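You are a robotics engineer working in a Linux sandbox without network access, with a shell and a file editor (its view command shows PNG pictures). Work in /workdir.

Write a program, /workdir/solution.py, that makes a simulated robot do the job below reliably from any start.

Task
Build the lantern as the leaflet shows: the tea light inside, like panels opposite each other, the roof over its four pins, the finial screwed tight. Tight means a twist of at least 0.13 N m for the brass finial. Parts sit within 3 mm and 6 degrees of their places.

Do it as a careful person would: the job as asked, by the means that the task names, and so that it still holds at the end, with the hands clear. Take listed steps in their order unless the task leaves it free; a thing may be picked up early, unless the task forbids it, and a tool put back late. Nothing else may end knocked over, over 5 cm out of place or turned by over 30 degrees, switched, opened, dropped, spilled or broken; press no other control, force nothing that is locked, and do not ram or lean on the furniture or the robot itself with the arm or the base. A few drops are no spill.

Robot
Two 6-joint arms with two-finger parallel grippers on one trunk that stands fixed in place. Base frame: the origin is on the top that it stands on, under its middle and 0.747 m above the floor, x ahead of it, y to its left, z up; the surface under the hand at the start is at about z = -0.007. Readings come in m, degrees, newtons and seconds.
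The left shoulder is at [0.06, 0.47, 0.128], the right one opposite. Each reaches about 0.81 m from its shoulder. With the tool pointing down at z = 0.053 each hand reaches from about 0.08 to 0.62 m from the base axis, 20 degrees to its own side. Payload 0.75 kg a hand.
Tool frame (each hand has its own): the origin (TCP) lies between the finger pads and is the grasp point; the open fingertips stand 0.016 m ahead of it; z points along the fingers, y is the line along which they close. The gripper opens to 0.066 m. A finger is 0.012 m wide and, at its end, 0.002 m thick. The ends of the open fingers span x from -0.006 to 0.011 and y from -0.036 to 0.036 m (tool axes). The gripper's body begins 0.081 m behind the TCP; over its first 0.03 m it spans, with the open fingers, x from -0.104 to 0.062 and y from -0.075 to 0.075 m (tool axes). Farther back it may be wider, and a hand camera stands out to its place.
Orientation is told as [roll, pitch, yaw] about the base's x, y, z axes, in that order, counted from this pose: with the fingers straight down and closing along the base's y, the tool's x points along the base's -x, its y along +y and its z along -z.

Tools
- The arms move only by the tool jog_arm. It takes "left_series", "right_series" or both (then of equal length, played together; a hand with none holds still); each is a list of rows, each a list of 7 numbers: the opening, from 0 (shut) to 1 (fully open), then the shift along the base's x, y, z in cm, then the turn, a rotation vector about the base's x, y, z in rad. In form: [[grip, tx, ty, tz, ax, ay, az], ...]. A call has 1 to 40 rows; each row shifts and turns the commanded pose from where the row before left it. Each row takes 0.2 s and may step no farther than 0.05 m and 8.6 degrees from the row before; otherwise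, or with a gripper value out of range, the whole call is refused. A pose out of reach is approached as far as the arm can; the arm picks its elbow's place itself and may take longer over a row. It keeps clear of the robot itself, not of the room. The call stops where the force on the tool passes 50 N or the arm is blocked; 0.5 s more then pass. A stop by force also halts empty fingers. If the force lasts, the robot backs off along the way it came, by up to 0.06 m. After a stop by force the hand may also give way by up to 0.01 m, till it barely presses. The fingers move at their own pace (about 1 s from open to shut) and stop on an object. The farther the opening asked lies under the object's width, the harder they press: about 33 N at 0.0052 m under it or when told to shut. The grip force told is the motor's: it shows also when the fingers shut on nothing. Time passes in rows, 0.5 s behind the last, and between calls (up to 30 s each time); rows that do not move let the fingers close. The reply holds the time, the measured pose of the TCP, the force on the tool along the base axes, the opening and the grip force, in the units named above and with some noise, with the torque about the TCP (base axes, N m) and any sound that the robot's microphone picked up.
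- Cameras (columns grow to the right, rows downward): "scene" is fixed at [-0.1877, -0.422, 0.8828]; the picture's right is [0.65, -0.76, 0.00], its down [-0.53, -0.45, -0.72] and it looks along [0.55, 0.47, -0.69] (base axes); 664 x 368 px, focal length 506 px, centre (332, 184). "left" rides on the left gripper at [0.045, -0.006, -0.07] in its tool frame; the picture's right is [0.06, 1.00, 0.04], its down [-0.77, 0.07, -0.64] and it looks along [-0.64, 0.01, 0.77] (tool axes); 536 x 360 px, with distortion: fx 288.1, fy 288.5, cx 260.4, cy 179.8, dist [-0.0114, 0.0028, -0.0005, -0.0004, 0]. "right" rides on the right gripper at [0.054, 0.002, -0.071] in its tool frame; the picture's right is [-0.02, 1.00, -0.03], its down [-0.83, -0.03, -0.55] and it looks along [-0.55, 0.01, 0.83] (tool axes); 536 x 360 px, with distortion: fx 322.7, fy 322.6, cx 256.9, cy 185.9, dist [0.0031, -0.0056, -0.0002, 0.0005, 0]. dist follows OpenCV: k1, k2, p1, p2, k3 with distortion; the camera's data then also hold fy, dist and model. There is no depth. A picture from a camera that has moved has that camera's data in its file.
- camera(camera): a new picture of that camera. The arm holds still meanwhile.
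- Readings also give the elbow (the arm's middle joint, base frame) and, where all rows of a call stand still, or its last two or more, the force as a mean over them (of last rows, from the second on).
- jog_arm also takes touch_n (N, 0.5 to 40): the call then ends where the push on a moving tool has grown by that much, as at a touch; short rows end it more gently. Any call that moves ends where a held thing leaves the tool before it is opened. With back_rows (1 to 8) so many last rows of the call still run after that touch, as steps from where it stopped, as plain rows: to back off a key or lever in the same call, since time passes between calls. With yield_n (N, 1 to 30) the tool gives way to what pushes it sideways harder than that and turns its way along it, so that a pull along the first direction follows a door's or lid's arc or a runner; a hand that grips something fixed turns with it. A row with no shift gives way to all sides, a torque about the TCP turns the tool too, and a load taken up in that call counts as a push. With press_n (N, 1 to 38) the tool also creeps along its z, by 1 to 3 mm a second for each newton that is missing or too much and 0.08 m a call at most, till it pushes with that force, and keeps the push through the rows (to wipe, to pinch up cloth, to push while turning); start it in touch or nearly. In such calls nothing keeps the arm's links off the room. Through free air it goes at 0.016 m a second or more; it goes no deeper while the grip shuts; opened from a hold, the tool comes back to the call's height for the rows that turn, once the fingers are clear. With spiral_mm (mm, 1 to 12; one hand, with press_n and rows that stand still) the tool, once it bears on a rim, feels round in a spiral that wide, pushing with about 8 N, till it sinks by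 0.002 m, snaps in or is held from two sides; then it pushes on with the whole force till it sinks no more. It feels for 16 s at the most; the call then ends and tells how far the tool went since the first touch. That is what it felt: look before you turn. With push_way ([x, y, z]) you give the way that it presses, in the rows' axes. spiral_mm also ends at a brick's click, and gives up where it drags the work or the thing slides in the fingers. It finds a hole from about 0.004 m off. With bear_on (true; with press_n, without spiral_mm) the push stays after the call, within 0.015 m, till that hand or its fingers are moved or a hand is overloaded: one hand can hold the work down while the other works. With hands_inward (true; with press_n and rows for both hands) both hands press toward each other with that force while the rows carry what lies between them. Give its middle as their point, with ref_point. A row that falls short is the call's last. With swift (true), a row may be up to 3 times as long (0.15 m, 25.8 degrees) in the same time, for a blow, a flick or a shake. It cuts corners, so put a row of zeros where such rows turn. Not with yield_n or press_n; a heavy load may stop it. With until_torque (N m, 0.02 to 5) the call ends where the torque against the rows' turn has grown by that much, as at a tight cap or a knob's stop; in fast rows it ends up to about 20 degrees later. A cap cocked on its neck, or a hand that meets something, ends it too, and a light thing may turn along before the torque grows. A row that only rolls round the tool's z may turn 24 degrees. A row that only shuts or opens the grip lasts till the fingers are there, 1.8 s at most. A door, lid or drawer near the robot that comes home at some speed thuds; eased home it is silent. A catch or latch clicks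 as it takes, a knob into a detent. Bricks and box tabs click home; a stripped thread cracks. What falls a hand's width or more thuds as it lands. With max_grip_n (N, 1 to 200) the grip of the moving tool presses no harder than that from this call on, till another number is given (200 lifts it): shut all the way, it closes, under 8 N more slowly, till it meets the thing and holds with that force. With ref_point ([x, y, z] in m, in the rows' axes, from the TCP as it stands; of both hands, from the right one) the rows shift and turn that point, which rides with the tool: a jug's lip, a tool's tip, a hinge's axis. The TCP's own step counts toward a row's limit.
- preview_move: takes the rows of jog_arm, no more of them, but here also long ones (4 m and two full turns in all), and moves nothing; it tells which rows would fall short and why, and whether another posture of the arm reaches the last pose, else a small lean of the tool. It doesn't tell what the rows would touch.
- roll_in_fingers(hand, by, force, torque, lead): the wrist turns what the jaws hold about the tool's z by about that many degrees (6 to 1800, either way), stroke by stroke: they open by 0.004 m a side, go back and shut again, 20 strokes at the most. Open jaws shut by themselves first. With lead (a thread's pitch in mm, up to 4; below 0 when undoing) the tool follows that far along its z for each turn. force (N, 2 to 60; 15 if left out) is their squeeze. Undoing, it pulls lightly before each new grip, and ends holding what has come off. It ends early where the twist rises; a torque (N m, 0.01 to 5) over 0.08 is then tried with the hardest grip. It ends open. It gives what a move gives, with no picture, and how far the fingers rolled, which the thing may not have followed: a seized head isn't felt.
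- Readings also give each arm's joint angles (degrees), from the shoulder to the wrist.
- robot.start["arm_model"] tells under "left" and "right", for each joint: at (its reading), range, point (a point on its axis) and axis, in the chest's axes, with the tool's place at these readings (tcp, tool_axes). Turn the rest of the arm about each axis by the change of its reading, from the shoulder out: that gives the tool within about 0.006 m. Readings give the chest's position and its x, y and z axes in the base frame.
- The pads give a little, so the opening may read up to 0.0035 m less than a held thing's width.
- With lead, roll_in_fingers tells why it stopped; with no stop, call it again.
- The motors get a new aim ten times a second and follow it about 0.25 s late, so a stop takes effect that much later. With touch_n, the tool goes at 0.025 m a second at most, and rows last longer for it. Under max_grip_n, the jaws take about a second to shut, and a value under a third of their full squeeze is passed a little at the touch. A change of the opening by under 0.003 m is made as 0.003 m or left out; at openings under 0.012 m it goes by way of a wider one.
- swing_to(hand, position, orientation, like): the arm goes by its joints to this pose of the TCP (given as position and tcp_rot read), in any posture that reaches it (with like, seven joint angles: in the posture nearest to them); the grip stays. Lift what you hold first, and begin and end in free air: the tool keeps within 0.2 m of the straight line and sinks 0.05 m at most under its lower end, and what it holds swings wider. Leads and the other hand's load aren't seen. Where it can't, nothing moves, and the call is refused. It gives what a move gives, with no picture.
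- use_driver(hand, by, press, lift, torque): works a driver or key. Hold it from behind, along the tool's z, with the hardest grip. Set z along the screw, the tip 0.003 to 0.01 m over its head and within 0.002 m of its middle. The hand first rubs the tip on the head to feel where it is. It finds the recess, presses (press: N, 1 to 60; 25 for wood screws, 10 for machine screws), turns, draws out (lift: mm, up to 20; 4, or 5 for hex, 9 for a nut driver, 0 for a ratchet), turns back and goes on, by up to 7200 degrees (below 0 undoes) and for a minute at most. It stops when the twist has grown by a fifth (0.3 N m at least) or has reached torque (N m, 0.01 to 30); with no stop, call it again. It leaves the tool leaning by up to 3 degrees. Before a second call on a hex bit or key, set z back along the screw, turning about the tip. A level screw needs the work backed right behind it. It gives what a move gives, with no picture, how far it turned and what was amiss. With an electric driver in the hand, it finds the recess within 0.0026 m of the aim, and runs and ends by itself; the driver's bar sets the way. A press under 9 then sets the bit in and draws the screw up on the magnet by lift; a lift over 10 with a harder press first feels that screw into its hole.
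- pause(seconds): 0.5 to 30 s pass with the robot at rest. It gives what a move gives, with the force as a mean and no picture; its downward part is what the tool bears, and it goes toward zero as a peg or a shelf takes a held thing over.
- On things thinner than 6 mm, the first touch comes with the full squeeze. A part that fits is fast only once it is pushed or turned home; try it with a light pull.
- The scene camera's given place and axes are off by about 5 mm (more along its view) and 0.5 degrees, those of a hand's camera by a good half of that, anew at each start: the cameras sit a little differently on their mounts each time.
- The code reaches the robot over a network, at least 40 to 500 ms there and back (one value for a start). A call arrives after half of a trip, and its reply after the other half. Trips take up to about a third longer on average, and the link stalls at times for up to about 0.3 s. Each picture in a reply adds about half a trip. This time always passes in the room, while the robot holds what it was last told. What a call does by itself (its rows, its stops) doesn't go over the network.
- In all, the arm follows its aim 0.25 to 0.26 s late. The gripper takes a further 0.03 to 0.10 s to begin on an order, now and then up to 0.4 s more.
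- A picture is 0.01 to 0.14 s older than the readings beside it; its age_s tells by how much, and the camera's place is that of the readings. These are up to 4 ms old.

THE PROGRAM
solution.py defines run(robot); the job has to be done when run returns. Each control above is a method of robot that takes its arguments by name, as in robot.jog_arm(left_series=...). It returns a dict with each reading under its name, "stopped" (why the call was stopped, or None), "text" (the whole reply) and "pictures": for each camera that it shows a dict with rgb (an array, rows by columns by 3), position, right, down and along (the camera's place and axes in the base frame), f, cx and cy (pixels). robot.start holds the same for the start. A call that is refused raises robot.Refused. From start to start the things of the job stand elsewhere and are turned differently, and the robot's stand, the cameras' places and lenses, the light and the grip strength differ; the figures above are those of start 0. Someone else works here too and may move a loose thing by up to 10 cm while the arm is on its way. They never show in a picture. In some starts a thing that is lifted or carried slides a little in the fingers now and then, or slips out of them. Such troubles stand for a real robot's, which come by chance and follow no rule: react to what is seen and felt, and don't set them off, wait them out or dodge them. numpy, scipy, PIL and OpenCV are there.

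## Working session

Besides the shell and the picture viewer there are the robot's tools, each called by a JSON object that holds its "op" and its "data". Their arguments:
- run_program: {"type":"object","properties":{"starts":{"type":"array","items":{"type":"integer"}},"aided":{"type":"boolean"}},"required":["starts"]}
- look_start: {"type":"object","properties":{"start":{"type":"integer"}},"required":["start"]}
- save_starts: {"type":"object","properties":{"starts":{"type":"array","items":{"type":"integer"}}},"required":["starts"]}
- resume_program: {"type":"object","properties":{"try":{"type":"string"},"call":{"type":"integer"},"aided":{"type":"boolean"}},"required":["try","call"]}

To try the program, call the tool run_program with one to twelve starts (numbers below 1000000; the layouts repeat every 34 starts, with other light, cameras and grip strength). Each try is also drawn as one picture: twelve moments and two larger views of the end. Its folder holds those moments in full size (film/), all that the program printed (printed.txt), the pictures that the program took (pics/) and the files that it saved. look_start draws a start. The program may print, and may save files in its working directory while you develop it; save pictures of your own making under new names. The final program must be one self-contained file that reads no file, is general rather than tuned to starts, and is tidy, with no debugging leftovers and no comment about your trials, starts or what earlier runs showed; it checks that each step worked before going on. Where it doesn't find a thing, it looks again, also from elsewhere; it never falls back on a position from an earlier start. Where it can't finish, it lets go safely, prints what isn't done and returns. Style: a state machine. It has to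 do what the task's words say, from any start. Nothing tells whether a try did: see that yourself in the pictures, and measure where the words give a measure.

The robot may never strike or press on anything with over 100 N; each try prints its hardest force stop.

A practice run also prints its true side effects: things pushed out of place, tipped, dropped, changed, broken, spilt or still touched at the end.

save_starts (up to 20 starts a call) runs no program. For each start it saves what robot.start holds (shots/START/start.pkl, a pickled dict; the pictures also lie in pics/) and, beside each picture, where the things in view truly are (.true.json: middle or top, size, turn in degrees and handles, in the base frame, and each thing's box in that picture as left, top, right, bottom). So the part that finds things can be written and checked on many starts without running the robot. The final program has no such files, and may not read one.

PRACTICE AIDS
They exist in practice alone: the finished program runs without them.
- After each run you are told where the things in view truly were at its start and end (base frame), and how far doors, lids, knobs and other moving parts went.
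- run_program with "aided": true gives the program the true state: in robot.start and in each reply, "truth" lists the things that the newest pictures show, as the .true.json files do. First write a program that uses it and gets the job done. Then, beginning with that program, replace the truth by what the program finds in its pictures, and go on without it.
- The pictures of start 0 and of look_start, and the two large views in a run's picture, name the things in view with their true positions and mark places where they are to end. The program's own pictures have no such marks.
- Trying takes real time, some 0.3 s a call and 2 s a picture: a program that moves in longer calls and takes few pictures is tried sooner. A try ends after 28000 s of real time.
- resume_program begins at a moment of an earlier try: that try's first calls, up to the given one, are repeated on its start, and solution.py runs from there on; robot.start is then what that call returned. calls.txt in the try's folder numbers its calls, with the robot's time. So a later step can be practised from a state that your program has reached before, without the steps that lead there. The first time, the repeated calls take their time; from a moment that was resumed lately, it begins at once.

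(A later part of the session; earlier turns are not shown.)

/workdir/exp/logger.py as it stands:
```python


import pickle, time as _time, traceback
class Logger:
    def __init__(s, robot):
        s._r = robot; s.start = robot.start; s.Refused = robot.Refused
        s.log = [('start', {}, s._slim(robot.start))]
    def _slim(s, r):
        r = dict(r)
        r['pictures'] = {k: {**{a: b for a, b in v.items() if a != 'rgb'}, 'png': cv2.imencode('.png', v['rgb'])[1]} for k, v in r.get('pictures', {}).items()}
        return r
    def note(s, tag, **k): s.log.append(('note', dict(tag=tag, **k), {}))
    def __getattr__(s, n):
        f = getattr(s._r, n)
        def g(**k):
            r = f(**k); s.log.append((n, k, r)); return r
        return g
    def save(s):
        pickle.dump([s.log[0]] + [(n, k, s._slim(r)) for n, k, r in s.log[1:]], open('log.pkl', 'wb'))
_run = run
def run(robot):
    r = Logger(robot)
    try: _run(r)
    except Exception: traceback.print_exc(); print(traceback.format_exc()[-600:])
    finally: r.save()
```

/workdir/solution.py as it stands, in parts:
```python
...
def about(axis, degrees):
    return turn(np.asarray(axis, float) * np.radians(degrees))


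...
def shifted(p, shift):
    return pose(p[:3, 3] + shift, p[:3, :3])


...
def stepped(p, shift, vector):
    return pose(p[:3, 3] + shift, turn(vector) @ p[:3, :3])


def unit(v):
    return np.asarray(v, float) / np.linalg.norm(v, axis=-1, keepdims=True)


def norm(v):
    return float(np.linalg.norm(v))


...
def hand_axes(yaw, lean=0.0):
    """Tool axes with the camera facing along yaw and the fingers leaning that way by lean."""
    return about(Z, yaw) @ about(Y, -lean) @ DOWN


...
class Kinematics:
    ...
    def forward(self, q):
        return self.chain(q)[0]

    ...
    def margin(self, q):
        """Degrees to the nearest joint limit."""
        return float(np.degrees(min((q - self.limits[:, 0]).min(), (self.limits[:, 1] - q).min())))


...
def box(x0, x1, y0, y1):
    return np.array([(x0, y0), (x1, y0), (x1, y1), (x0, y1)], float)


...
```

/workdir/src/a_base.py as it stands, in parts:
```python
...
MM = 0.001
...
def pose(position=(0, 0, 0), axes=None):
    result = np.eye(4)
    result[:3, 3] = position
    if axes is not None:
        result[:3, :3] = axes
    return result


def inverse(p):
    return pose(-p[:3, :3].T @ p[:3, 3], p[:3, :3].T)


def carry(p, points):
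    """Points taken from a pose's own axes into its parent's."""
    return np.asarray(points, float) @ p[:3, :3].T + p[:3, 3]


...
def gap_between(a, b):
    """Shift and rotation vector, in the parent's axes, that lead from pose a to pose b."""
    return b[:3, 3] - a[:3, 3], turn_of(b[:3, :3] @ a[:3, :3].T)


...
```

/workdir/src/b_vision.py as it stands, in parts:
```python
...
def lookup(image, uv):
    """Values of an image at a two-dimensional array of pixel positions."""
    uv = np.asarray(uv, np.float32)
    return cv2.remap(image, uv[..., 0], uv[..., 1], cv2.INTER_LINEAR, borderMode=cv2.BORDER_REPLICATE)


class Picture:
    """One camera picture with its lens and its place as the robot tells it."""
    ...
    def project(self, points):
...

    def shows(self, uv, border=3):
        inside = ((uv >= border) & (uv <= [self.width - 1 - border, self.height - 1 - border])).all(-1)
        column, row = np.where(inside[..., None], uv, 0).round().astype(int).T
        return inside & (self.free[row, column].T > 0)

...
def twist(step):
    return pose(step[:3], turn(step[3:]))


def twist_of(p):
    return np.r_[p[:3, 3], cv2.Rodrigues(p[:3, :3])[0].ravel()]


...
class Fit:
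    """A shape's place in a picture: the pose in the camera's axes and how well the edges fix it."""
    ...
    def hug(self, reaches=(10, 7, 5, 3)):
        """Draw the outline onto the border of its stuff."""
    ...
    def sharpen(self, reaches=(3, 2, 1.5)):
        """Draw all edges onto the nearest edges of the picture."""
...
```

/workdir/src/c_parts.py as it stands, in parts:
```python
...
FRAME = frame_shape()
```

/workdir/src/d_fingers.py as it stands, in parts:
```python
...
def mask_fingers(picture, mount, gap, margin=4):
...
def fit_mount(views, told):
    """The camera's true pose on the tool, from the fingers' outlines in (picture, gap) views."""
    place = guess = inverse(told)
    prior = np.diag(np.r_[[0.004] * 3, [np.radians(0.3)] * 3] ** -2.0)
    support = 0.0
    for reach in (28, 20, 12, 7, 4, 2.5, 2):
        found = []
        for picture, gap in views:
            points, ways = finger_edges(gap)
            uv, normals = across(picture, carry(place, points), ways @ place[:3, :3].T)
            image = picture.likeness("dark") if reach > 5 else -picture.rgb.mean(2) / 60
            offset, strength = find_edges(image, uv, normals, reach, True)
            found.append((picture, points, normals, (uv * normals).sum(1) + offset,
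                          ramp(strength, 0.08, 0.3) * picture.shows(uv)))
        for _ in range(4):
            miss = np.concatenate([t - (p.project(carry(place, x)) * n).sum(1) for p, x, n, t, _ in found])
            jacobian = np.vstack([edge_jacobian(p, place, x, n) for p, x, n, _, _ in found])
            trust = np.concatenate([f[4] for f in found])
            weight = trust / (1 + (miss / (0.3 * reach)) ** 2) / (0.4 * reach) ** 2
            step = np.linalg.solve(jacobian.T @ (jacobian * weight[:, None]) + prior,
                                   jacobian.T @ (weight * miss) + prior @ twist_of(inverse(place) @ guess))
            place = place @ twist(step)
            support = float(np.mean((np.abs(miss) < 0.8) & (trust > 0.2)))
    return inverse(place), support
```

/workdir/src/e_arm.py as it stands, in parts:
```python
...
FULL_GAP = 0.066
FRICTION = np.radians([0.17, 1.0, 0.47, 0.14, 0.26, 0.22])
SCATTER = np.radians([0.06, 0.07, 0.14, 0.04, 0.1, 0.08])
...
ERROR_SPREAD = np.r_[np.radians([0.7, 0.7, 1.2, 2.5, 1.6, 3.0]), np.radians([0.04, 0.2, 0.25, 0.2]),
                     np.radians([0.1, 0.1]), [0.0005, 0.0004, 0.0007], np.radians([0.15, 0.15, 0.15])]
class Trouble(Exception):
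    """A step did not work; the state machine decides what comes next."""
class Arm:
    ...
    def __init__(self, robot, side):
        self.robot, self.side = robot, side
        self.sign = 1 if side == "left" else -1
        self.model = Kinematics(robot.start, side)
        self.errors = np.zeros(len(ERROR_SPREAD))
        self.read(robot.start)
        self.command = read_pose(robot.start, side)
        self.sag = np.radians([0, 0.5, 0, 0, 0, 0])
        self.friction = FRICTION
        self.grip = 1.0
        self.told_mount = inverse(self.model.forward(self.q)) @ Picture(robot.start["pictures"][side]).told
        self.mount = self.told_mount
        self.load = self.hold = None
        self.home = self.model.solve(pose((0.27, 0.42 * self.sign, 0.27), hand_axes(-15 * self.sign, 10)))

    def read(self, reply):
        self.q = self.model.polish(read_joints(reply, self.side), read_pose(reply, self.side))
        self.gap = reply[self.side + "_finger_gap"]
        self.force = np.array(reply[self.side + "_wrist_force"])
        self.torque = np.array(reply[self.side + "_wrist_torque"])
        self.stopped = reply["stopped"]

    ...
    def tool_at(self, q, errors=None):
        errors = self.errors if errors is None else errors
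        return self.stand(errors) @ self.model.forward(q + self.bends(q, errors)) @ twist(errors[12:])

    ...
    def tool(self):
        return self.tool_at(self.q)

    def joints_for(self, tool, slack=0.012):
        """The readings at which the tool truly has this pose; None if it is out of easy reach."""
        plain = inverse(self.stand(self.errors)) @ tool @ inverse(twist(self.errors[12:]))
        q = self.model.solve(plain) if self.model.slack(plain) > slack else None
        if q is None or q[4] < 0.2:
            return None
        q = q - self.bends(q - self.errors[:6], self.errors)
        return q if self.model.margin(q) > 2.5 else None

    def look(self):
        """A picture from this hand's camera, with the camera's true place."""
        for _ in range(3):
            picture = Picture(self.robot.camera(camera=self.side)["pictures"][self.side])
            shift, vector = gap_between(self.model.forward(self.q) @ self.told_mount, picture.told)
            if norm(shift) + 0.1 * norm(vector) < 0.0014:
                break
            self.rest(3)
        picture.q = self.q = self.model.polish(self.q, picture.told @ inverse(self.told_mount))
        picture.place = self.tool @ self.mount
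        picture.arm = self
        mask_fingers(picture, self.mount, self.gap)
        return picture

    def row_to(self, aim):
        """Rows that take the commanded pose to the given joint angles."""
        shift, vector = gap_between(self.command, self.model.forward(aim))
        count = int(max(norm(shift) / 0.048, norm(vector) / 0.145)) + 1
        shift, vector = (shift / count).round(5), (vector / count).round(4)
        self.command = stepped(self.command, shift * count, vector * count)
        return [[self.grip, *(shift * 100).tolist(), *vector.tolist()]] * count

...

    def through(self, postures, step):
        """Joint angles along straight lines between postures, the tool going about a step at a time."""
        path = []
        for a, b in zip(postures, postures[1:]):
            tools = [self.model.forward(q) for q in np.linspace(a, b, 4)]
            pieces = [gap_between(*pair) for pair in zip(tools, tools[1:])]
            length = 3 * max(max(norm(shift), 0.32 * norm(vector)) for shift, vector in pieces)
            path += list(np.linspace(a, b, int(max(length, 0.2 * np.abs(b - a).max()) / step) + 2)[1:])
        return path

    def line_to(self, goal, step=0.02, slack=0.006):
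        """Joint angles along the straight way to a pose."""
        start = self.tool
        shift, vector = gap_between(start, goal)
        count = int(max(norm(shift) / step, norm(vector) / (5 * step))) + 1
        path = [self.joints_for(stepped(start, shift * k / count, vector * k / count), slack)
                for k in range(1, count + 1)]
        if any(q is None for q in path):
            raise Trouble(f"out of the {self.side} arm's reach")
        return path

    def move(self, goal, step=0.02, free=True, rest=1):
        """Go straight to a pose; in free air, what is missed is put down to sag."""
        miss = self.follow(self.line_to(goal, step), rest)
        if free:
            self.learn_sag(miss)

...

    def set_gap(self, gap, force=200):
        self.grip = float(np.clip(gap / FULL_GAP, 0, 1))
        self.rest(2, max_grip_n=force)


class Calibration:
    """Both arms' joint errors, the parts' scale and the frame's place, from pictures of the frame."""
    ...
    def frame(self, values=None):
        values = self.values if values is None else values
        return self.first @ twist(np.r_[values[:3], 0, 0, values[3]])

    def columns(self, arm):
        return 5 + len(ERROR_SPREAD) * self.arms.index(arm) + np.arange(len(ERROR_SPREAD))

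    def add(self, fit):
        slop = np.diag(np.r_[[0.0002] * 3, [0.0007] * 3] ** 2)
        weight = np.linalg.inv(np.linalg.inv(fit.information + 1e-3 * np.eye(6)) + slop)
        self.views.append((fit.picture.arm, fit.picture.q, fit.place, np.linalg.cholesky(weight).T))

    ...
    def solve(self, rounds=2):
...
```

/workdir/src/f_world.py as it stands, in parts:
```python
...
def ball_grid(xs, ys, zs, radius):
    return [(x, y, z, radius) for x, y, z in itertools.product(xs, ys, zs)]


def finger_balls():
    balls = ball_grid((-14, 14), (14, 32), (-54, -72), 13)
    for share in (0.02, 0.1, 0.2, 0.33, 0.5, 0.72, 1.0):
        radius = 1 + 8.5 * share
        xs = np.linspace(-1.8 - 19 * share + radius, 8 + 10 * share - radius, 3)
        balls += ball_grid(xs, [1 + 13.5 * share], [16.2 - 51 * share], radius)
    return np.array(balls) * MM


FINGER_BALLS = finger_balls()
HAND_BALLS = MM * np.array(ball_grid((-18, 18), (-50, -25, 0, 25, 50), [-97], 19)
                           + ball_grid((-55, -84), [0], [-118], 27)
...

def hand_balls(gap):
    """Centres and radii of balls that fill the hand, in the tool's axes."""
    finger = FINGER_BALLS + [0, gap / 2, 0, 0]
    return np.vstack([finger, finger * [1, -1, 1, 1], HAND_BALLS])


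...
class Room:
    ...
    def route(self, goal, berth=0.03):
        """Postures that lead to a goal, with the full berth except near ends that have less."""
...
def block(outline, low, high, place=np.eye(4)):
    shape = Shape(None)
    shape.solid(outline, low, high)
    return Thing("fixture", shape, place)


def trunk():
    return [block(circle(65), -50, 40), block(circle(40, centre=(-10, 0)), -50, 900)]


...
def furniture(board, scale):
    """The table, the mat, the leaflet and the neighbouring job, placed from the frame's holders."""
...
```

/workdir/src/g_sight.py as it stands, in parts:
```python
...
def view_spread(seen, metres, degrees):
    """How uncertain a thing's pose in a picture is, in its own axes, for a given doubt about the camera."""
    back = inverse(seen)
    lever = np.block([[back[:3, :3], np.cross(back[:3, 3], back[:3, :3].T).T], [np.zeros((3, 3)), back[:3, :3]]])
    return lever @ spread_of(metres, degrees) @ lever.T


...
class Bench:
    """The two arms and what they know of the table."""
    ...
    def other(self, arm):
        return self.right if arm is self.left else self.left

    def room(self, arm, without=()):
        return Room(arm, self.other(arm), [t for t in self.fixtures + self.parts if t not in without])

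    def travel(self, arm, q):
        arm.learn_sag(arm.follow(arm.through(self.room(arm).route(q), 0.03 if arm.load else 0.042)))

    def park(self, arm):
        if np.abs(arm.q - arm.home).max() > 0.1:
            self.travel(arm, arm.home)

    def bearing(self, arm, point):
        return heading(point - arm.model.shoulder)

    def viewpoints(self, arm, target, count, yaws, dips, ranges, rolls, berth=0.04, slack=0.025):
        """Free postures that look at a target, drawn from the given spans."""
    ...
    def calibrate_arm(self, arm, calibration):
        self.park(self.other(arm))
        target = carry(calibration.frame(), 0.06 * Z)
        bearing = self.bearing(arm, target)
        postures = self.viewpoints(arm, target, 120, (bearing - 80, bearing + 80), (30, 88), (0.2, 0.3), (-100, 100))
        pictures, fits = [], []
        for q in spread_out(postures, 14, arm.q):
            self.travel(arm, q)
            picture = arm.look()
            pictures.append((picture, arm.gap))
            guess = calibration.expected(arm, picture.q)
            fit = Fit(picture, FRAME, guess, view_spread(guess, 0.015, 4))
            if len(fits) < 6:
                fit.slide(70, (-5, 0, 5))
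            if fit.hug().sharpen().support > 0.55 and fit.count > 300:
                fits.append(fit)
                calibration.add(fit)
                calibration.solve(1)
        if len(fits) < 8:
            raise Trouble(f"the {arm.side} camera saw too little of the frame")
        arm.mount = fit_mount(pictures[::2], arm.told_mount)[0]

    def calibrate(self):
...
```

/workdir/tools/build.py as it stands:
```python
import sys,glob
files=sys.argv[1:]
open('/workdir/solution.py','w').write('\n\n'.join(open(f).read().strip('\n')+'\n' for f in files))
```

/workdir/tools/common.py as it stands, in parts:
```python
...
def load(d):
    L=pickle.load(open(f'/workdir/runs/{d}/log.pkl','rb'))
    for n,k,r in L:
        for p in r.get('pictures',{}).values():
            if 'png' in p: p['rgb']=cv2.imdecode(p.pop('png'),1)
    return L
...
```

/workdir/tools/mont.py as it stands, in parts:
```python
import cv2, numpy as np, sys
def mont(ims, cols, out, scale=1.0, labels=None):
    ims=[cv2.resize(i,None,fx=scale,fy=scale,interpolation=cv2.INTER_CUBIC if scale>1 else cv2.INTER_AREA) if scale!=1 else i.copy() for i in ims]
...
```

View /workdir/view/a.jpg

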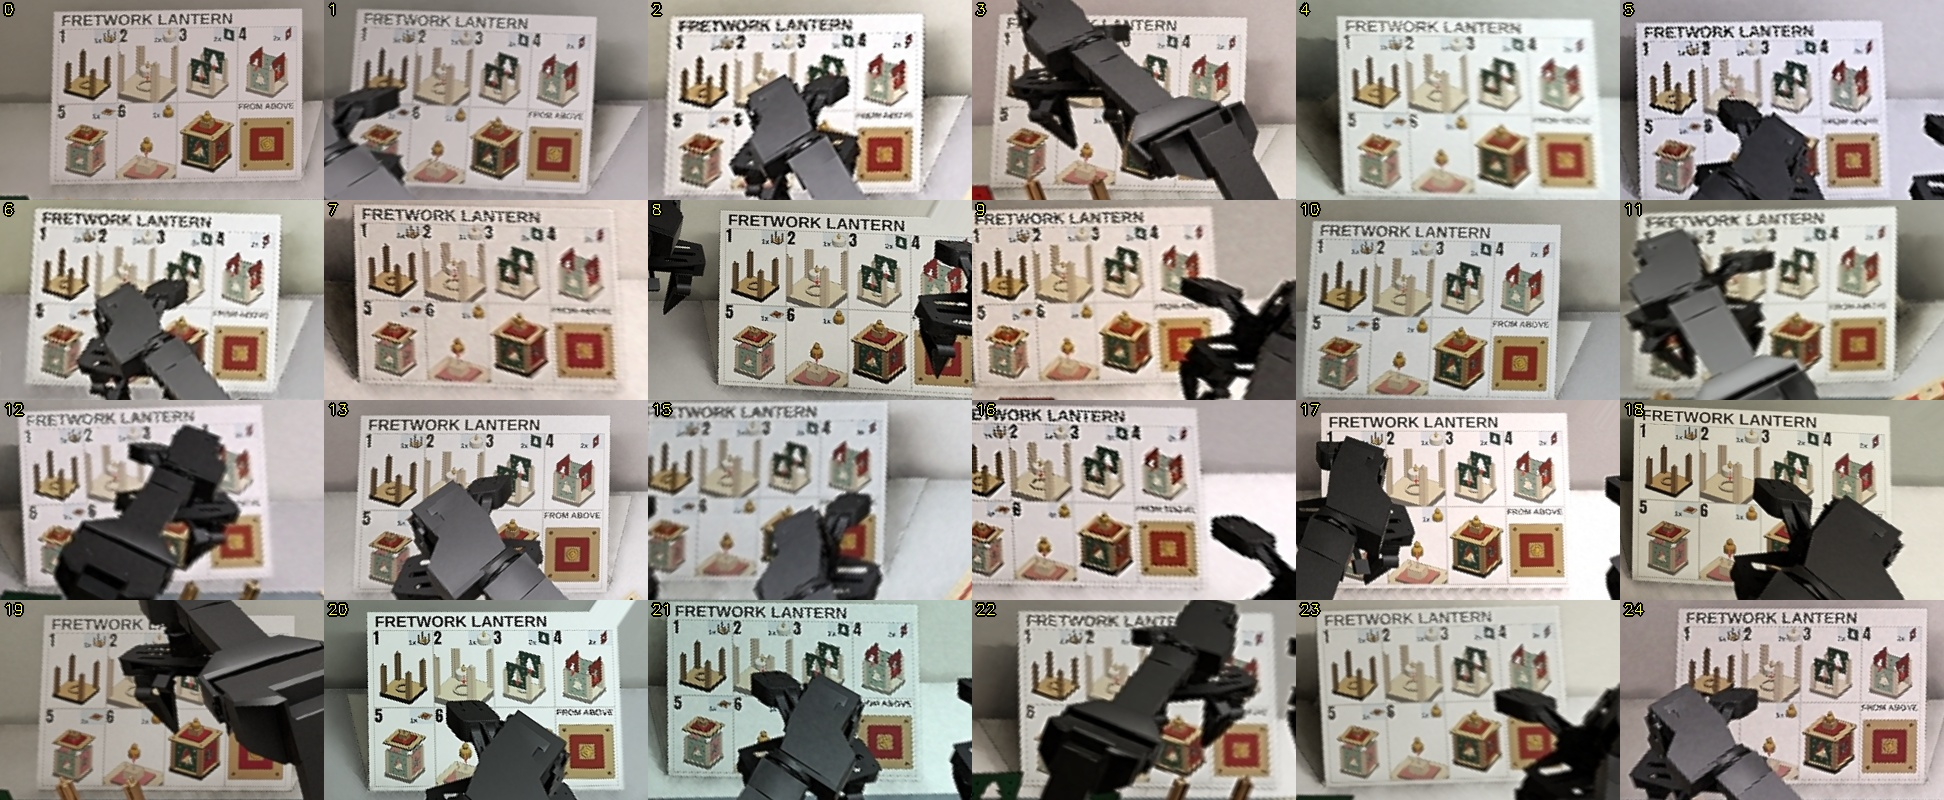

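View /workdir/view/b.jpg

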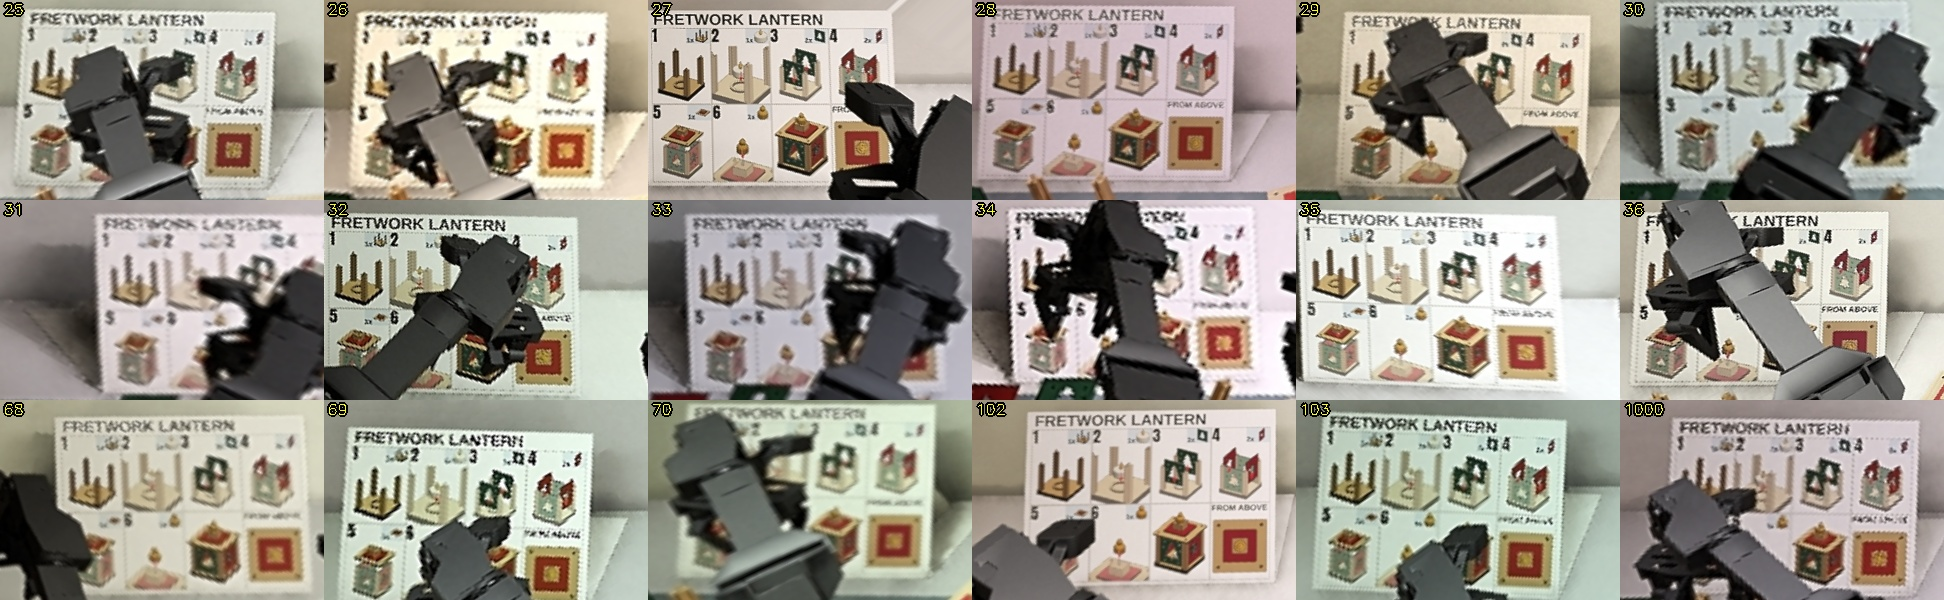

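```bash
cd /workdir && rm view/*
cat >> tools/common.py <<'E'
class FakeRobot:
    def __init__(s,L): s.start=L[0][2]
def replay(L):
    """Bench with all hand pictures of a log (q, gap, arm, index, truth attached)"""
    B=Bench(FakeRobot(L)); out=[]
    for i,(n,k,r) in enumerate(L):
        if 'left_position' in r:
            for a in B.arms: a.read(r)
        if n=='note' and k['tag']=='calib':
            for a,e,m in zip(B.arms,k['errors'],k['mounts']): a.errors,a.mount=e,m
            B.board,B.scale=k['board'],k['scale']; B.calib_index=i
        if n=='camera' and k['camera']!='scene':
            a=getattr(B,k['camera']); P=Picture(r['pictures'][a.side]); P.q,P.gap,P.arm,P.index,P.truth=a.q,a.gap,a,i,r.get('truth',[]); P.qs=[b.q for b in B.arms];P.gaps=[b.gap for b in B.arms]; out.append(P)
    for P in out: P.place=P.arm.tool_at(P.q)@P.arm.mount; mask_fingers(P,P.arm.mount,P.gap)
    return B,out
E
cat > /tmp/t.py <<'E'
exec(open('/workdir/tools/common.py').read())
from scipy.optimize import least_squares
for d in ['006_start0','006_start10']:
    L=load(d);B,PS=replay(L)
    PS=[P for P,Q in zip(PS,PS[1:]+[None]) if Q is None or np.abs(P.q-Q.q).max()>.01]
    C=Calibration(B.arms,B.board);sup=[]
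    for P in PS:
        g=inverse(P.place)@B.board;g[:3,3]/=B.scale
        f=Fit(P,FRAME,g,view_spread(g,.01,3)).sharpen(); sup.append(f.support); C.add(f)
    print(d,len(PS),np.array(sup))
    for a in B.arms: print('mount',(a.mount-a.told_mount)[:3,3]*1000,np.degrees(gap_between(a.told_mount,a.mount)[1]),a.errors/ERROR_SPREAD)
    def res(x,sd):
        v=x[:41]*C.spread;ex=x[41:].reshape(2,-1)*sd;out=[x]
        for arm,q,place,root in C.views:
            e=ex[B.arms.index(arm)]
            s=inverse(pose(e[1:4])@arm.tool_at(q,v[C.columns(arm)])@twist(e[4:10])@arm.mount)@C.frame(v);s[:3,3]/=1+v[4];s[2,3]*=1+e[0]
            out.append(root@twist_of(inverse(place)@s))
        return np.concatenate(out)
    for name,sd in [('none',np.zeros(10)),('f',np.r_[.02,[0]*9]),('base',np.r_[0,[.01]*3,[0]*6]),('mountT',np.r_[[0]*4,[.005]*3,[0]*3]),('mountR',np.r_[[0]*7,[.01]*3])]:
        r=least_squares(res,np.zeros(61),args=(sd,),max_nfev=6);v=r.x[:41]*C.spread
        print(name,'cost %.1f'%(2*r.cost),'W %.1f'%(116*(1+v[4])),C.frame(v)[:3,3]*1000,(r.x[41:].reshape(2,-1)*sd)[:,sd>0].ravel()*1000)
E
python3 /tmp/t.py
```

```text
006_start0 34 [0.91 0.9  0.87 0.87 0.89 0.88 0.89 0.89 0.86 0.91 0.89 0.9  0.8  0.88 0.89 0.84 0.88 0.89 0.81 0.87 0.9  0.89 0.85 0.85 0.9  0.87 0.84 0.89 0.88 0.71 0.5  0.   0.67
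 0.68]
mount [-0.27  0.1  -0.06] [ 0.    0.06 -0.  ] [-0.6   0.46 -0.13 -0.2   0.96  1.02 -0.53  0.27  0.18  0.13  1.12  0.23  3.13 -4.73  0.77 -0.45  2.32 -0.04]
mount [ 0. -0.  0.] [0. 0. 0.] [ 0.27 -0.44  0.1   0.33 -0.45  0.91 -0.05  0.21  0.92 -0.1   0.68  2.15  0.1   1.98  0.56  0.75  0.64  0.05]
none cost 124.3 W 115.5 [372.82  58.68  -0.1 ] []
f cost 113.3 W 116.1 [372.75  58.67  -0.04] [8.6  5.64]
base cost 123.4 W 115.5 [373.21  57.28   0.05] [ 2.17 -0.23 -0.1  -2.2   0.28  0.1 ]
mountT cost 76.9 W 115.8 [372.46  58.77  -0.04] [ 2.33 -2.16 -0.17  0.56  0.81 -0.73]
mountR cost 115.8 W 115.5 [372.86  58.7   -0.2 ] [-0.92  6.82 -1.38  2.19  2.12  1.7 ]
006_start10 35 [0.91 0.92 0.93 0.85 0.88 0.8  0.85 0.88 0.92 0.86 0.88 0.86 0.85 0.89 0.91 0.81 0.82 0.88 0.87 0.84 0.84 0.84 0.88 0.84 0.77 0.84 0.86 0.86 0.86 0.41 0.53 0.62 0.44
 0.5  0.58]
mount [ 0.   -0.46  1.27] [ 0.    0.   -0.01] [ 0.41  0.27 -0.17 -0.27 -1.04 -0.26 -0.42  0.21 -0.06 -0.01  1.74  0.01  0.67 -0.15  0.55 -1.38  0.23  0.01]
mount [-4.36 -2.54 -2.99] [ 0.04  0.02 -0.05] [ 0.3   0.67 -0.59 -0.35 -0.67  0.87 -0.    0.38 -0.38 -0.25 -1.24 -0.09  0.83 11.75  2.47 -3.04 -0.42  0.03]
none cost 547.1 W 110.7 [352.69 117.91   3.86] []
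f cost 536.0 W 110.3 [352.9  118.12   3.6 ] [-4.67 -7.74]
base cost 540.4 W 110.6 [353.01 117.92   3.77] [-0.2  -0.95 -0.44  0.22  0.95 -0.88]
mountT cost 372.7 W 110.3 [352.79 118.18   3.11] [-0.31 -0.02  2.78 -0.7   5.16  4.26]
mountR cost 530.4 W 110.7 [352.72 117.9    3.83] [-3.61  0.88  0.66 -9.7  -1.96  1.68]
```

```bash
cd /workdir && python3 - <<'E'
p='src/b_vision.py'; s=open(p).read()
s=s.replace('''    def shows(self, uv, border=3):
        inside = ((uv >= border) & (uv <= [self.width - 1 - border, self.height - 1 - border])).all(-1)
''','''    def holds(self, uv):
        return ((uv >= 3) & (uv <= [self.width - 4, self.height - 4])).all(-1)

    def shows(self, uv):
        inside = self.holds(uv)
''')
open(p,'w').write(s)
p='src/d_fingers.py'; s=open(p).read()
s=s.replace("picture.shows(uv)","picture.holds(uv)")
open(p,'w').write(s)
s=open('/tmp/t.py').read()
s=s.replace("    C=Calibration(","""    PS=[P for P in PS if P.index<B.calib_index]
    for a in B.arms:
        a.mount,su=fit_mount([(P,P.gap) for P in PS if P.arm is a][::2],a.told_mount); print(su,(fit_mount([(Picture(L[0][2]['pictures'][a.side]),.066)],a.told_mount)[0]-a.mount)[:3,3]*1000)
    C=Calibration(""").replace("print(d,len(PS),np.array(sup))","").replace(".sharpen()",".hug().sharpen()")
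open('/tmp/t.py','w').write(s)
E
python3 /tmp/t.py; cat > /tmp/t2.py <<'E'
exec(open('/workdir/tools/common.py').read())
L=load('006_start10');B,PS=replay(L)
N=[i for i,(n,k,r) in enumerate(L) if n=='note' and k.get('kind')=='hand']
mont([(255*(P.rgb[...,::-1]/255)**.55).astype(np.uint8) for P in PS if P.index+1 in N],3,'view/a.jpg')
E
python3 /tmp/t2.py
```

```text
0.9665178571428571 [ 0.1   0.32 -0.16]
0.9221938775510204 [ 0.06 -0.13 -0.08]
mount [ 2.5  -2.7  -2.12] [-0.25  0.34 -0.29] [-0.6   0.46 -0.13 -0.2   0.96  1.02 -0.53  0.27  0.18  0.13  1.12  0.23  3.13 -4.73  0.77 -0.45  2.32 -0.04]
mount [ 1.14  1.24 -2.65] [0.25 0.06 0.29] [ 0.27 -0.44  0.1   0.33 -0.45  0.91 -0.05  0.21  0.92 -0.1   0.68  2.15  0.1   1.98  0.56  0.75  0.64  0.05]
none cost 61.8 W 116.5 [372.5   58.78  -0.27] []
f cost 61.7 W 116.6 [372.51  58.77  -0.33] [0.91 1.28]
base cost 61.4 W 116.5 [372.85  57.39  -0.09] [ 2.14 -0.1   0.1  -2.12  0.14  0.13]
mountT cost 60.9 W 116.3 [372.54  58.79  -0.28] [-0.25  0.08  0.81 -0.17  0.21  0.73]
mountR cost 59.4 W 116.5 [372.47  58.77  -0.29] [ 2.8   1.92 -1.68 -1.72  1.01  1.52]
0.9140625 [-0.02  0.22  0.12]
0.9387755102040817 [-0.09  0.13  0.29]
mount [-1.13 -1.3   5.5 ] [-0.48 -0.04 -0.2 ] [ 0.41  0.27 -0.17 -0.27 -1.04 -0.26 -0.42  0.21 -0.06 -0.01  1.74  0.01  0.67 -0.15  0.55 -1.38  0.23  0.01]
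mount [-6.1   2.49  3.61] [-0.24 -0.16  0.01] [ 0.3   0.67 -0.59 -0.35 -0.67  0.87 -0.    0.38 -0.38 -0.25 -1.24 -0.09  0.83 11.75  2.47 -3.04 -0.42  0.03]
none cost 59.7 W 109.4 [352.92 118.46   3.54] []
f cost 59.0 W 109.3 [352.95 118.49   3.54] [-2.32 -0.75]
base cost 50.7 W 109.3 [353.62 118.62   3.44] [ 0.04 -0.98 -1.11 -0.09  0.9   0.3 ]
mountT cost 57.8 W 109.2 [352.98 118.54   3.39] [-0.13  0.03  1.26 -0.07  0.12  0.7 ]
mountR cost 56.0 W 109.4 [352.9  118.46   3.52] [ 4.22  1.65  0.67 -1.59  1.38  1.64]
```

View /workdir/view/a.jpg

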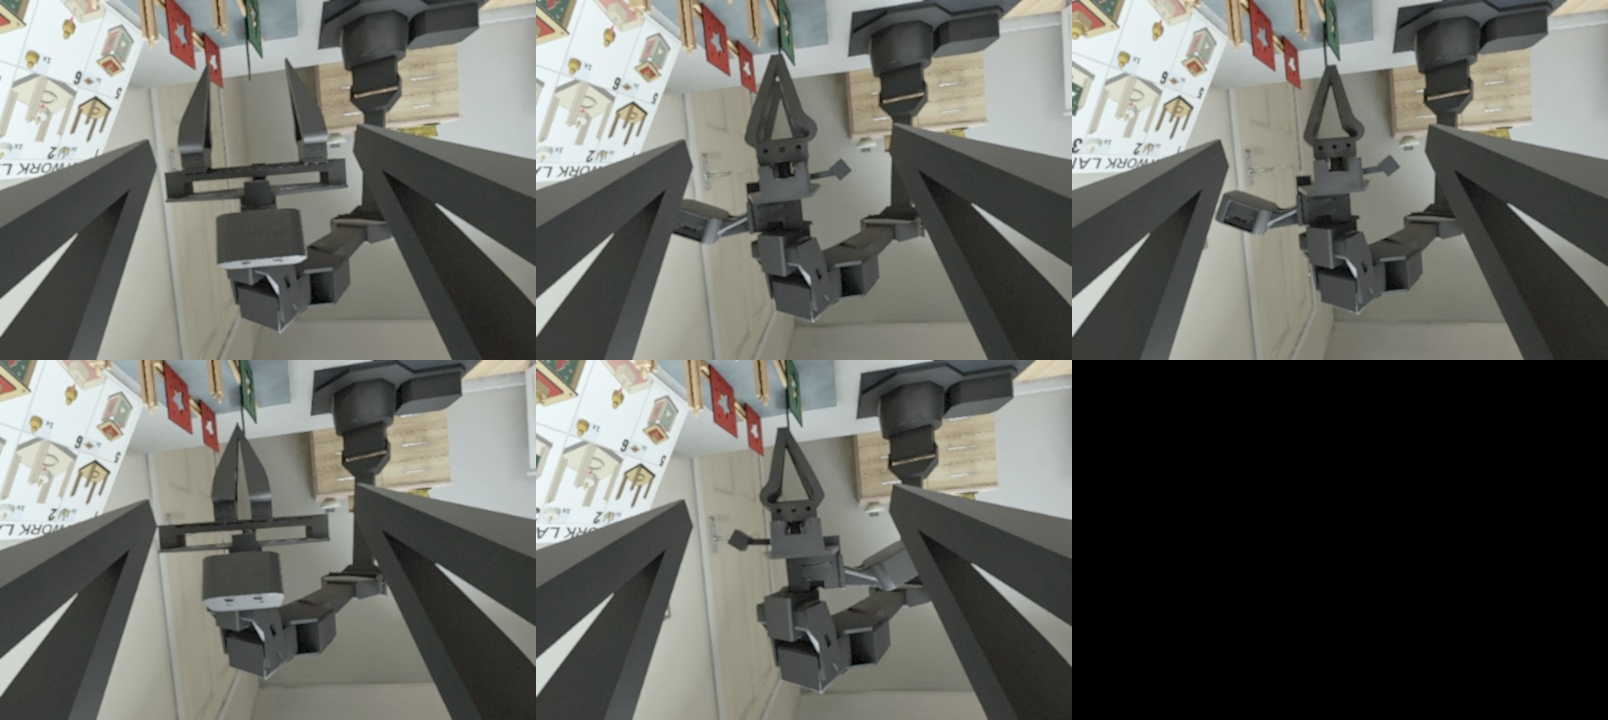

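```bash
cd /workdir && rm view/*; cat > /tmp/t2.py <<'E'
exec(open('/workdir/tools/common.py').read())
L=load('006_start10');B,PS=replay(L)
N=[i for i,(n,k,r) in enumerate(L) if n=='note' and k.get('kind')=='hand']
for a in B.arms: a.mount=fit_mount([(Picture(L[0][2]['pictures'][a.side]),.066)],a.told_mount)[0]
C=Calibration(B.arms,B.board)
for P in [P for P in PS if P.index<B.calib_index][::3]:
    g=inverse(P.place)@B.board;g[:3,3]/=B.scale
    C.add(Fit(P,FRAME,g,view_spread(g,.01,3)).hug().sharpen())
print(C.solve(4))
H=[P for P in PS if P.index+1 in N];ims=[]
for P,ax in ((H[0],1),(H[3],1),(H[2],0)):
    T=inverse(P.arm.tool_at(P.q)@P.arm.mount)@B.left.tool_at(P.qs[0]); print(inverse(T)[:3,3]*1000)
    u,z=np.meshgrid(np.arange(-130,100,.4),np.arange(-240,30,.4));p=np.zeros(u.shape+(3,));p[...,ax]=u;p[...,2]=z
    im=np.ascontiguousarray((255*(lookup(P.rgb,P.project(carry(T,p*MM)))[...,::-1]/255)**.5).astype(np.uint8))
    for x in range(-120,100,20): c=int((x+130)/.4);cv2.line(im,(c,0),(c,999),(0,200,255),1);cv2.putText(im,str(x),(c-10,12),0,.4,(0,0,255))
    for x in range(-220,30,20): c=int((x+240)/.4);cv2.line(im,(0,c),(999,c),(0,200,255),1);cv2.putText(im,str(x),(0,c),0,.4,(0,0,255))
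    ims.append(im)
mont(ims,3,'view/a.jpg'); print(B.left.mount[:3,3]*1000,B.left.told_mount[:3,3]*1000)
E
python3 /tmp/t2.py
```

```text
1.0922095914309045
[-242.4    -0.68  -70.53]
[-258.24   -8.39  -82.58]
[  -8.61 -264.6   -75.9 ]
[ 47.34  -0.15 -66.97] [ 48.49   0.93 -72.59]
```

View /workdir/view/a.jpg

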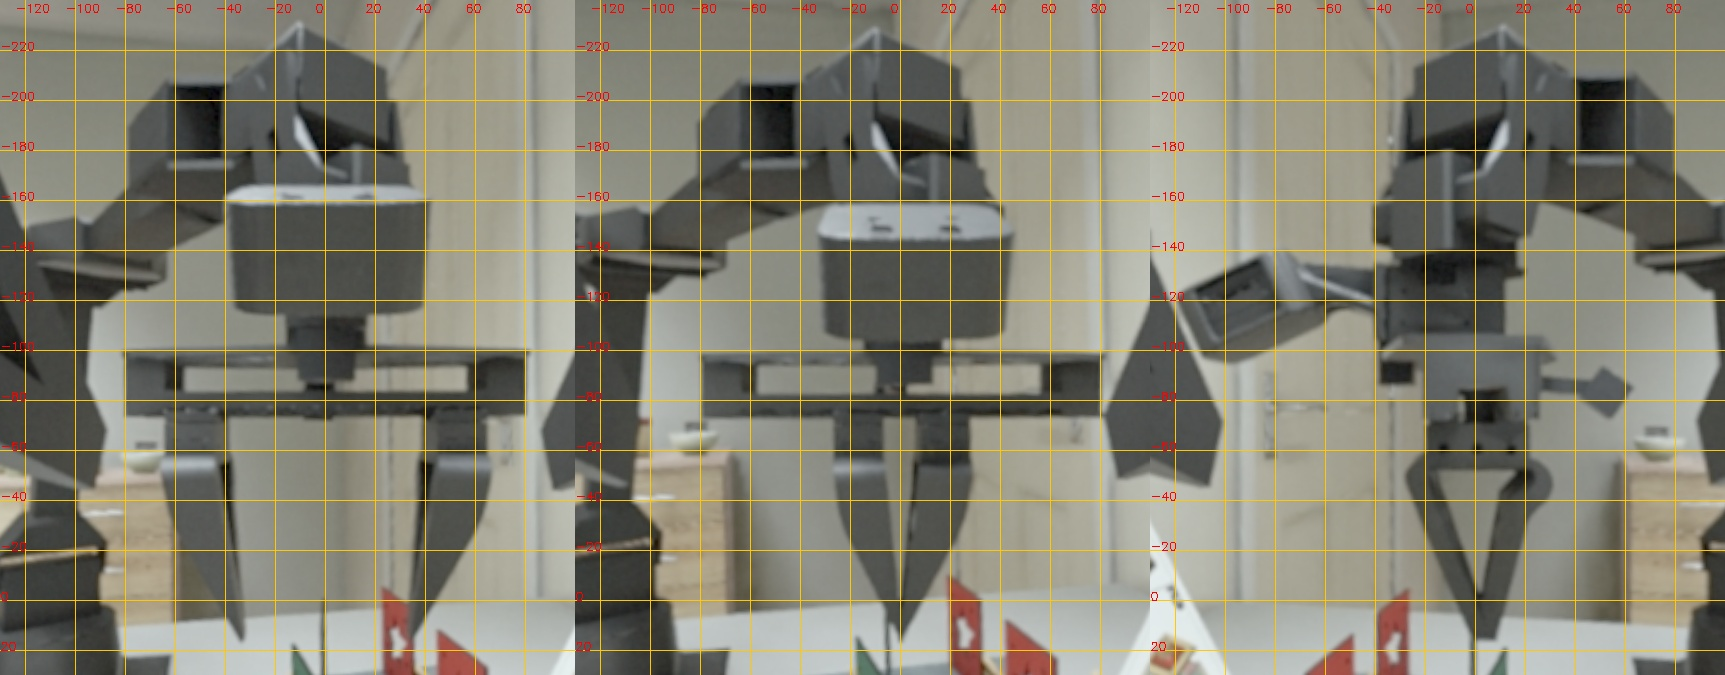

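```bash
cd /workdir && python3 - <<'E'
p='src/e_arm.py'; s=open(p).read()
a=s.index('    def row_to(self'); b=s.index('    def through(self')
s=s[:a]+'''    def rows_for(self, shift, vector=(0, 0, 0)):
        """Rows that shift and turn the commanded pose; keeps count of how far each aim leads its joint."""
        count = int(max(norm(shift) / 0.048, norm(vector) / 0.145)) + 1
        shift, vector = np.round(np.divide(shift, count), 5), np.round(np.divide(vector, count), 4)
        self.command = stepped(self.command, shift * count, vector * count)
        aim = self.model.solve(self.command)
        if aim is not None:
            self.aim, self.lead = aim, (self.lead + aim - self.aim).clip(-FRICTION, FRICTION)
        return [[self.grip, *(shift * 100).tolist(), *vector.tolist()]] * count

    def rows_to(self, aim):
        return self.rows_for(*gap_between(self.command, self.model.forward(aim)))

    def still(self, count):
        return [[self.grip, 0, 0, 0, 0, 0, 0]] * count

    def send(self, rows, **options):
        for first in range(0, len(rows), 40):
            self.read(self.robot.jog_arm(**{self.side + "_series": rows[first:first + 40]}, **options))
            if self.stopped:
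                self.command, self.aim = self.model.forward(self.q), self.q
                raise Trouble(f"the {self.side} arm was stopped: {self.stopped}")

    def rest(self, count=1, **options):
        self.send(self.still(count), **options)

    def follow(self, path, free=True):
        """Go through a list of joint angles, one row each, aiming past each joint's friction."""
        rows, before = [], self.q
        for q in path:
            moving = np.abs(q - before) > np.where(np.sign(q - before) * self.lead > 0.8 * FRICTION, 0, 0.002)
            lead = np.where(moving, np.sign(q - before) * FRICTION, self.lead)
            if np.abs(lead - self.lead).max() > 0.006 and not (free and rows):
                rows += self.rows_to(before - self.sag + 0.1 * self.lead + 0.9 * lead)
            before = np.where(moving, q, before)
            rows += self.rows_to(before - self.sag + lead)
        self.send(rows + self.still(1))
        if free:
            self.learn_sag()

    def learn_sag(self):
        self.sag = self.q - self.aim + self.lead

'''+s[b:]
a=s.index('    def move(self'); b=s.index('    def set_gap')
s=s[:a]+'''    def move(self, goal, step=0.02, free=True):
        """Go straight to a pose; in free air, what is missed is put down to sag."""
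        self.follow(self.line_to(goal, step), free)

    def glide(self, *shifts):
        self.send([row for shift in shifts for row in self.rows_for(shift)] + self.still(1))

    def align(self, goal, point, within, tries=10):
        """Come down to a pose by the same way each time, so that friction acts alike, till it is met.

        The miss is judged at a point that rides with the tool."""
        inward = unit((self.model.shoulder - goal[:3, 3]) * [1, 1, 0])
        aside = 0.013 * inward + 0.004 * np.cross(Z, inward)
        shift, vector, count = np.zeros(3), np.zeros(3), 0
        self.follow([self.reach(shifted(goal, way)) for way in (0.01 * Z + aside, 0.01 * Z, 0.005 * Z, 0 * Z)])
        for _ in range(tries):
            wiggle = 0.02 * unit(vector) if vector.any() else vector
            self.send(self.rows_for(0.01 * Z) + self.rows_for(aside + shift, vector + wiggle)
                      + self.rows_for(0 * Z, -wiggle) + self.rows_for(-0.7 * aside) + self.rows_for(-0.3 * aside)
                      + self.rows_for(-0.006 * Z) + self.rows_for(-0.004 * Z) + self.still(1))
            self.learn_sag()
            shift, vector = gap_between(self.tool, goal)
            if norm(vector * [0.5, 0.5, 1]) > 15 * within:
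                count = 0
                continue
            miss = carry(goal, point) - carry(self.tool, point)
            if norm(miss * [1, 1, 0.2]) < within:
                return True
            count += 1
            shift, vector = miss / min(count, 3), np.zeros(3)
        return False

'''+s[b:]
a=s.index('        path = [self.joints_for(stepped'); b=s.index('    def move(self')
s=s[:a]+'''        return [self.reach(stepped(start, shift * k / count, vector * k / count)) for k in range(1, count + 1)]

'''+s[b:]
s=s.replace("def line_to(self, goal, step=0.02, slack=0.006)","def line_to(self, goal, step=0.02)")
s=s.replace('''    def look(self):''','''    def reach(self, tool):
        q = self.joints_for(tool, 0.003, 0.5)
        if q is None:
            raise Trouble(f"out of the {self.side} arm's reach")
        return q

    def look(self):''')
s=s.replace("def joints_for(self, tool, slack=0.012)","def joints_for(self, tool, slack=0.012, margin=4.0)").replace("self.model.margin(q) > 2.5","self.model.margin(q) > margin")
s=s.replace("        self.friction = FRICTION\n","        self.aim, self.lead = self.q, np.zeros(6)\n")
import re
s=re.sub(r"SCATTER = .*\nNUDGED = .*\n","",s)
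s=s.replace("[0.17, 1.0, 0.47, 0.14, 0.26, 0.22]","[0.13, 1.0, 0.42, 0.1, 0.14, 0.11]")
open(p,'w').write(s)

p='src/f_world.py'; s=open(p).read()
s=s.replace("ball_grid((-14, 14), (14, 32), (-54, -72), 13)","ball_grid((-15, 0, 17), [16], [-47], 12) + ball_grid((-10, 10), [16], [-64], 12)")
a=s.index('HAND_BALLS ='); b=s.index('def hand_balls')
s=s[:a]+'''HAND_BALLS = MM * np.array(ball_grid((-6, 6), np.linspace(-64, 64, 9), [-86], 13.5)
                           + ball_grid((-23, 15), np.linspace(-70, 70, 9), [-96], 7)
                           + ball_grid((-92, -70), (-8, 8), [-114], 20)
                           + [(-48, 0, -124, 14), (54, 0, -83, 15), (32, 0, -86, 7),
                              (-10, 0, -120, 32), (-8, 0, -160, 38), (0, 0, -200, 40)])


'''+s[b:]
open(p,'w').write(s)
p='src/g_sight.py'; s=open(p).read()
s=s.replace("arm.learn_sag(arm.follow(arm.through(self.room(arm).route(q), 0.03 if arm.load else 0.042)))","arm.follow(arm.through(self.room(arm).route(q), 0.03 if arm.load else 0.042))")
s+='''
    def scan(self, arm, target, turns, dips, ranges, berth=0.03):
        """Pictures of a spot from several sides, counted from the arm's own bearing."""
        pictures = []
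        for offset in turns:
            yaw = self.bearing(arm, target) + offset
            postures = self.viewpoints(arm, target, 6, (yaw - 15, yaw + 15), dips, ranges, (-60, 60), berth)
            if postures:
                self.travel(arm, min(postures, key=lambda q: norm(q - arm.q)))
                pictures.append(arm.look())
        return pictures
'''
open(p,'w').write(s)
E
cat > exp/e4.py <<'E'
def run(robot):
    np.set_printoptions(precision=2,suppress=True,linewidth=170)
    B=Bench(robot); B.calibrate()
    print('res %.2f W %.1f'%(B.residual,116*B.scale),B.board[:3,3]*1000)
    robot.note('calib',errors=[a.errors for a in B.arms],mounts=[a.mount for a in B.arms],board=B.board,scale=B.scale)
    for a in B.arms[::-1]:
        B.park(B.other(a)); robot.note('survey',side=a.side)
        for y,turns in ((0.15,(-45,0,45)),(0.3,(45,0,-45))):
            B.scan(a,carry(B.board,(-0.01,a.sign*y,0.03)),turns,(58,72),(.3,.34))
    T={}
    for n,k,r in robot.log:
        for t in r.get('truth',[]): T[t['name'],round(t['centre'][0]*20) if 'panel' in t['name'] or 'candle' in t['name'] else 0,round(t['centre'][1]*20) if 'panel' in t['name'] or 'candle' in t['name'] else 0]=t
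    B.fixtures=trunk()+furniture(B.board,B.scale)
    for t in T.values():
        if any(w in t['name'] for w in ('panel','candle','roof','light','finial')):
            s=np.array(t['size'])*500; B.fixtures.append(block(box(-s[0],s[0],-s[1],s[1]),0,t['foot_top_z'][1]*1000,pose((*t['centre'][:2],0),about(Z,t['yaw']))))
    for a,names in ((B.left,('panel',)),(B.right,('roof','light','finial'))):
        B.park(B.other(a))
        for t in T.values():
            if any(w in t['name'] for w in names):
                robot.note('close',thing=t)
                B.scan(a,np.array(t['centre']),(-55,0,55),(45,70),(.17,.2) if t['size'][0]>.06 else (.14,.16),.02)
    a=B.right
    for c in [(-47,-47),(47,-47)]:
        robot.note('post'); B.scan(a,carry(B.board,np.array([*c,112])*MM*B.scale),(-60,0,60),(60,88),(.085,.12),.008)
    B.park(a); a=B.left; s=[]
    for lean in (25,35):
        goal=pose(B.board[:3,3]+[-0.047,0,0.21],hand_axes(-90,lean)); B.travel(a,a.joints_for(goal)); n=len(robot.log)
        pt=carry(inverse(goal),goal[:3,3]-0.09*Z); ok=a.align(goal,pt,.0005); n=len(robot.log)-n
        a.glide(-.003*Z,-.003*Z); s.append((ok,n,((carry(a.tool,pt)-carry(goal,pt))*1000).round(1).tolist()))
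    print(s)
E
python3 tools/build.py src/*.py exp/e4.py exp/logger.py; python3 -m pyflakes solution.py 2>&1 | head -5
```

```text
python3.13: No module named pyflakes
```

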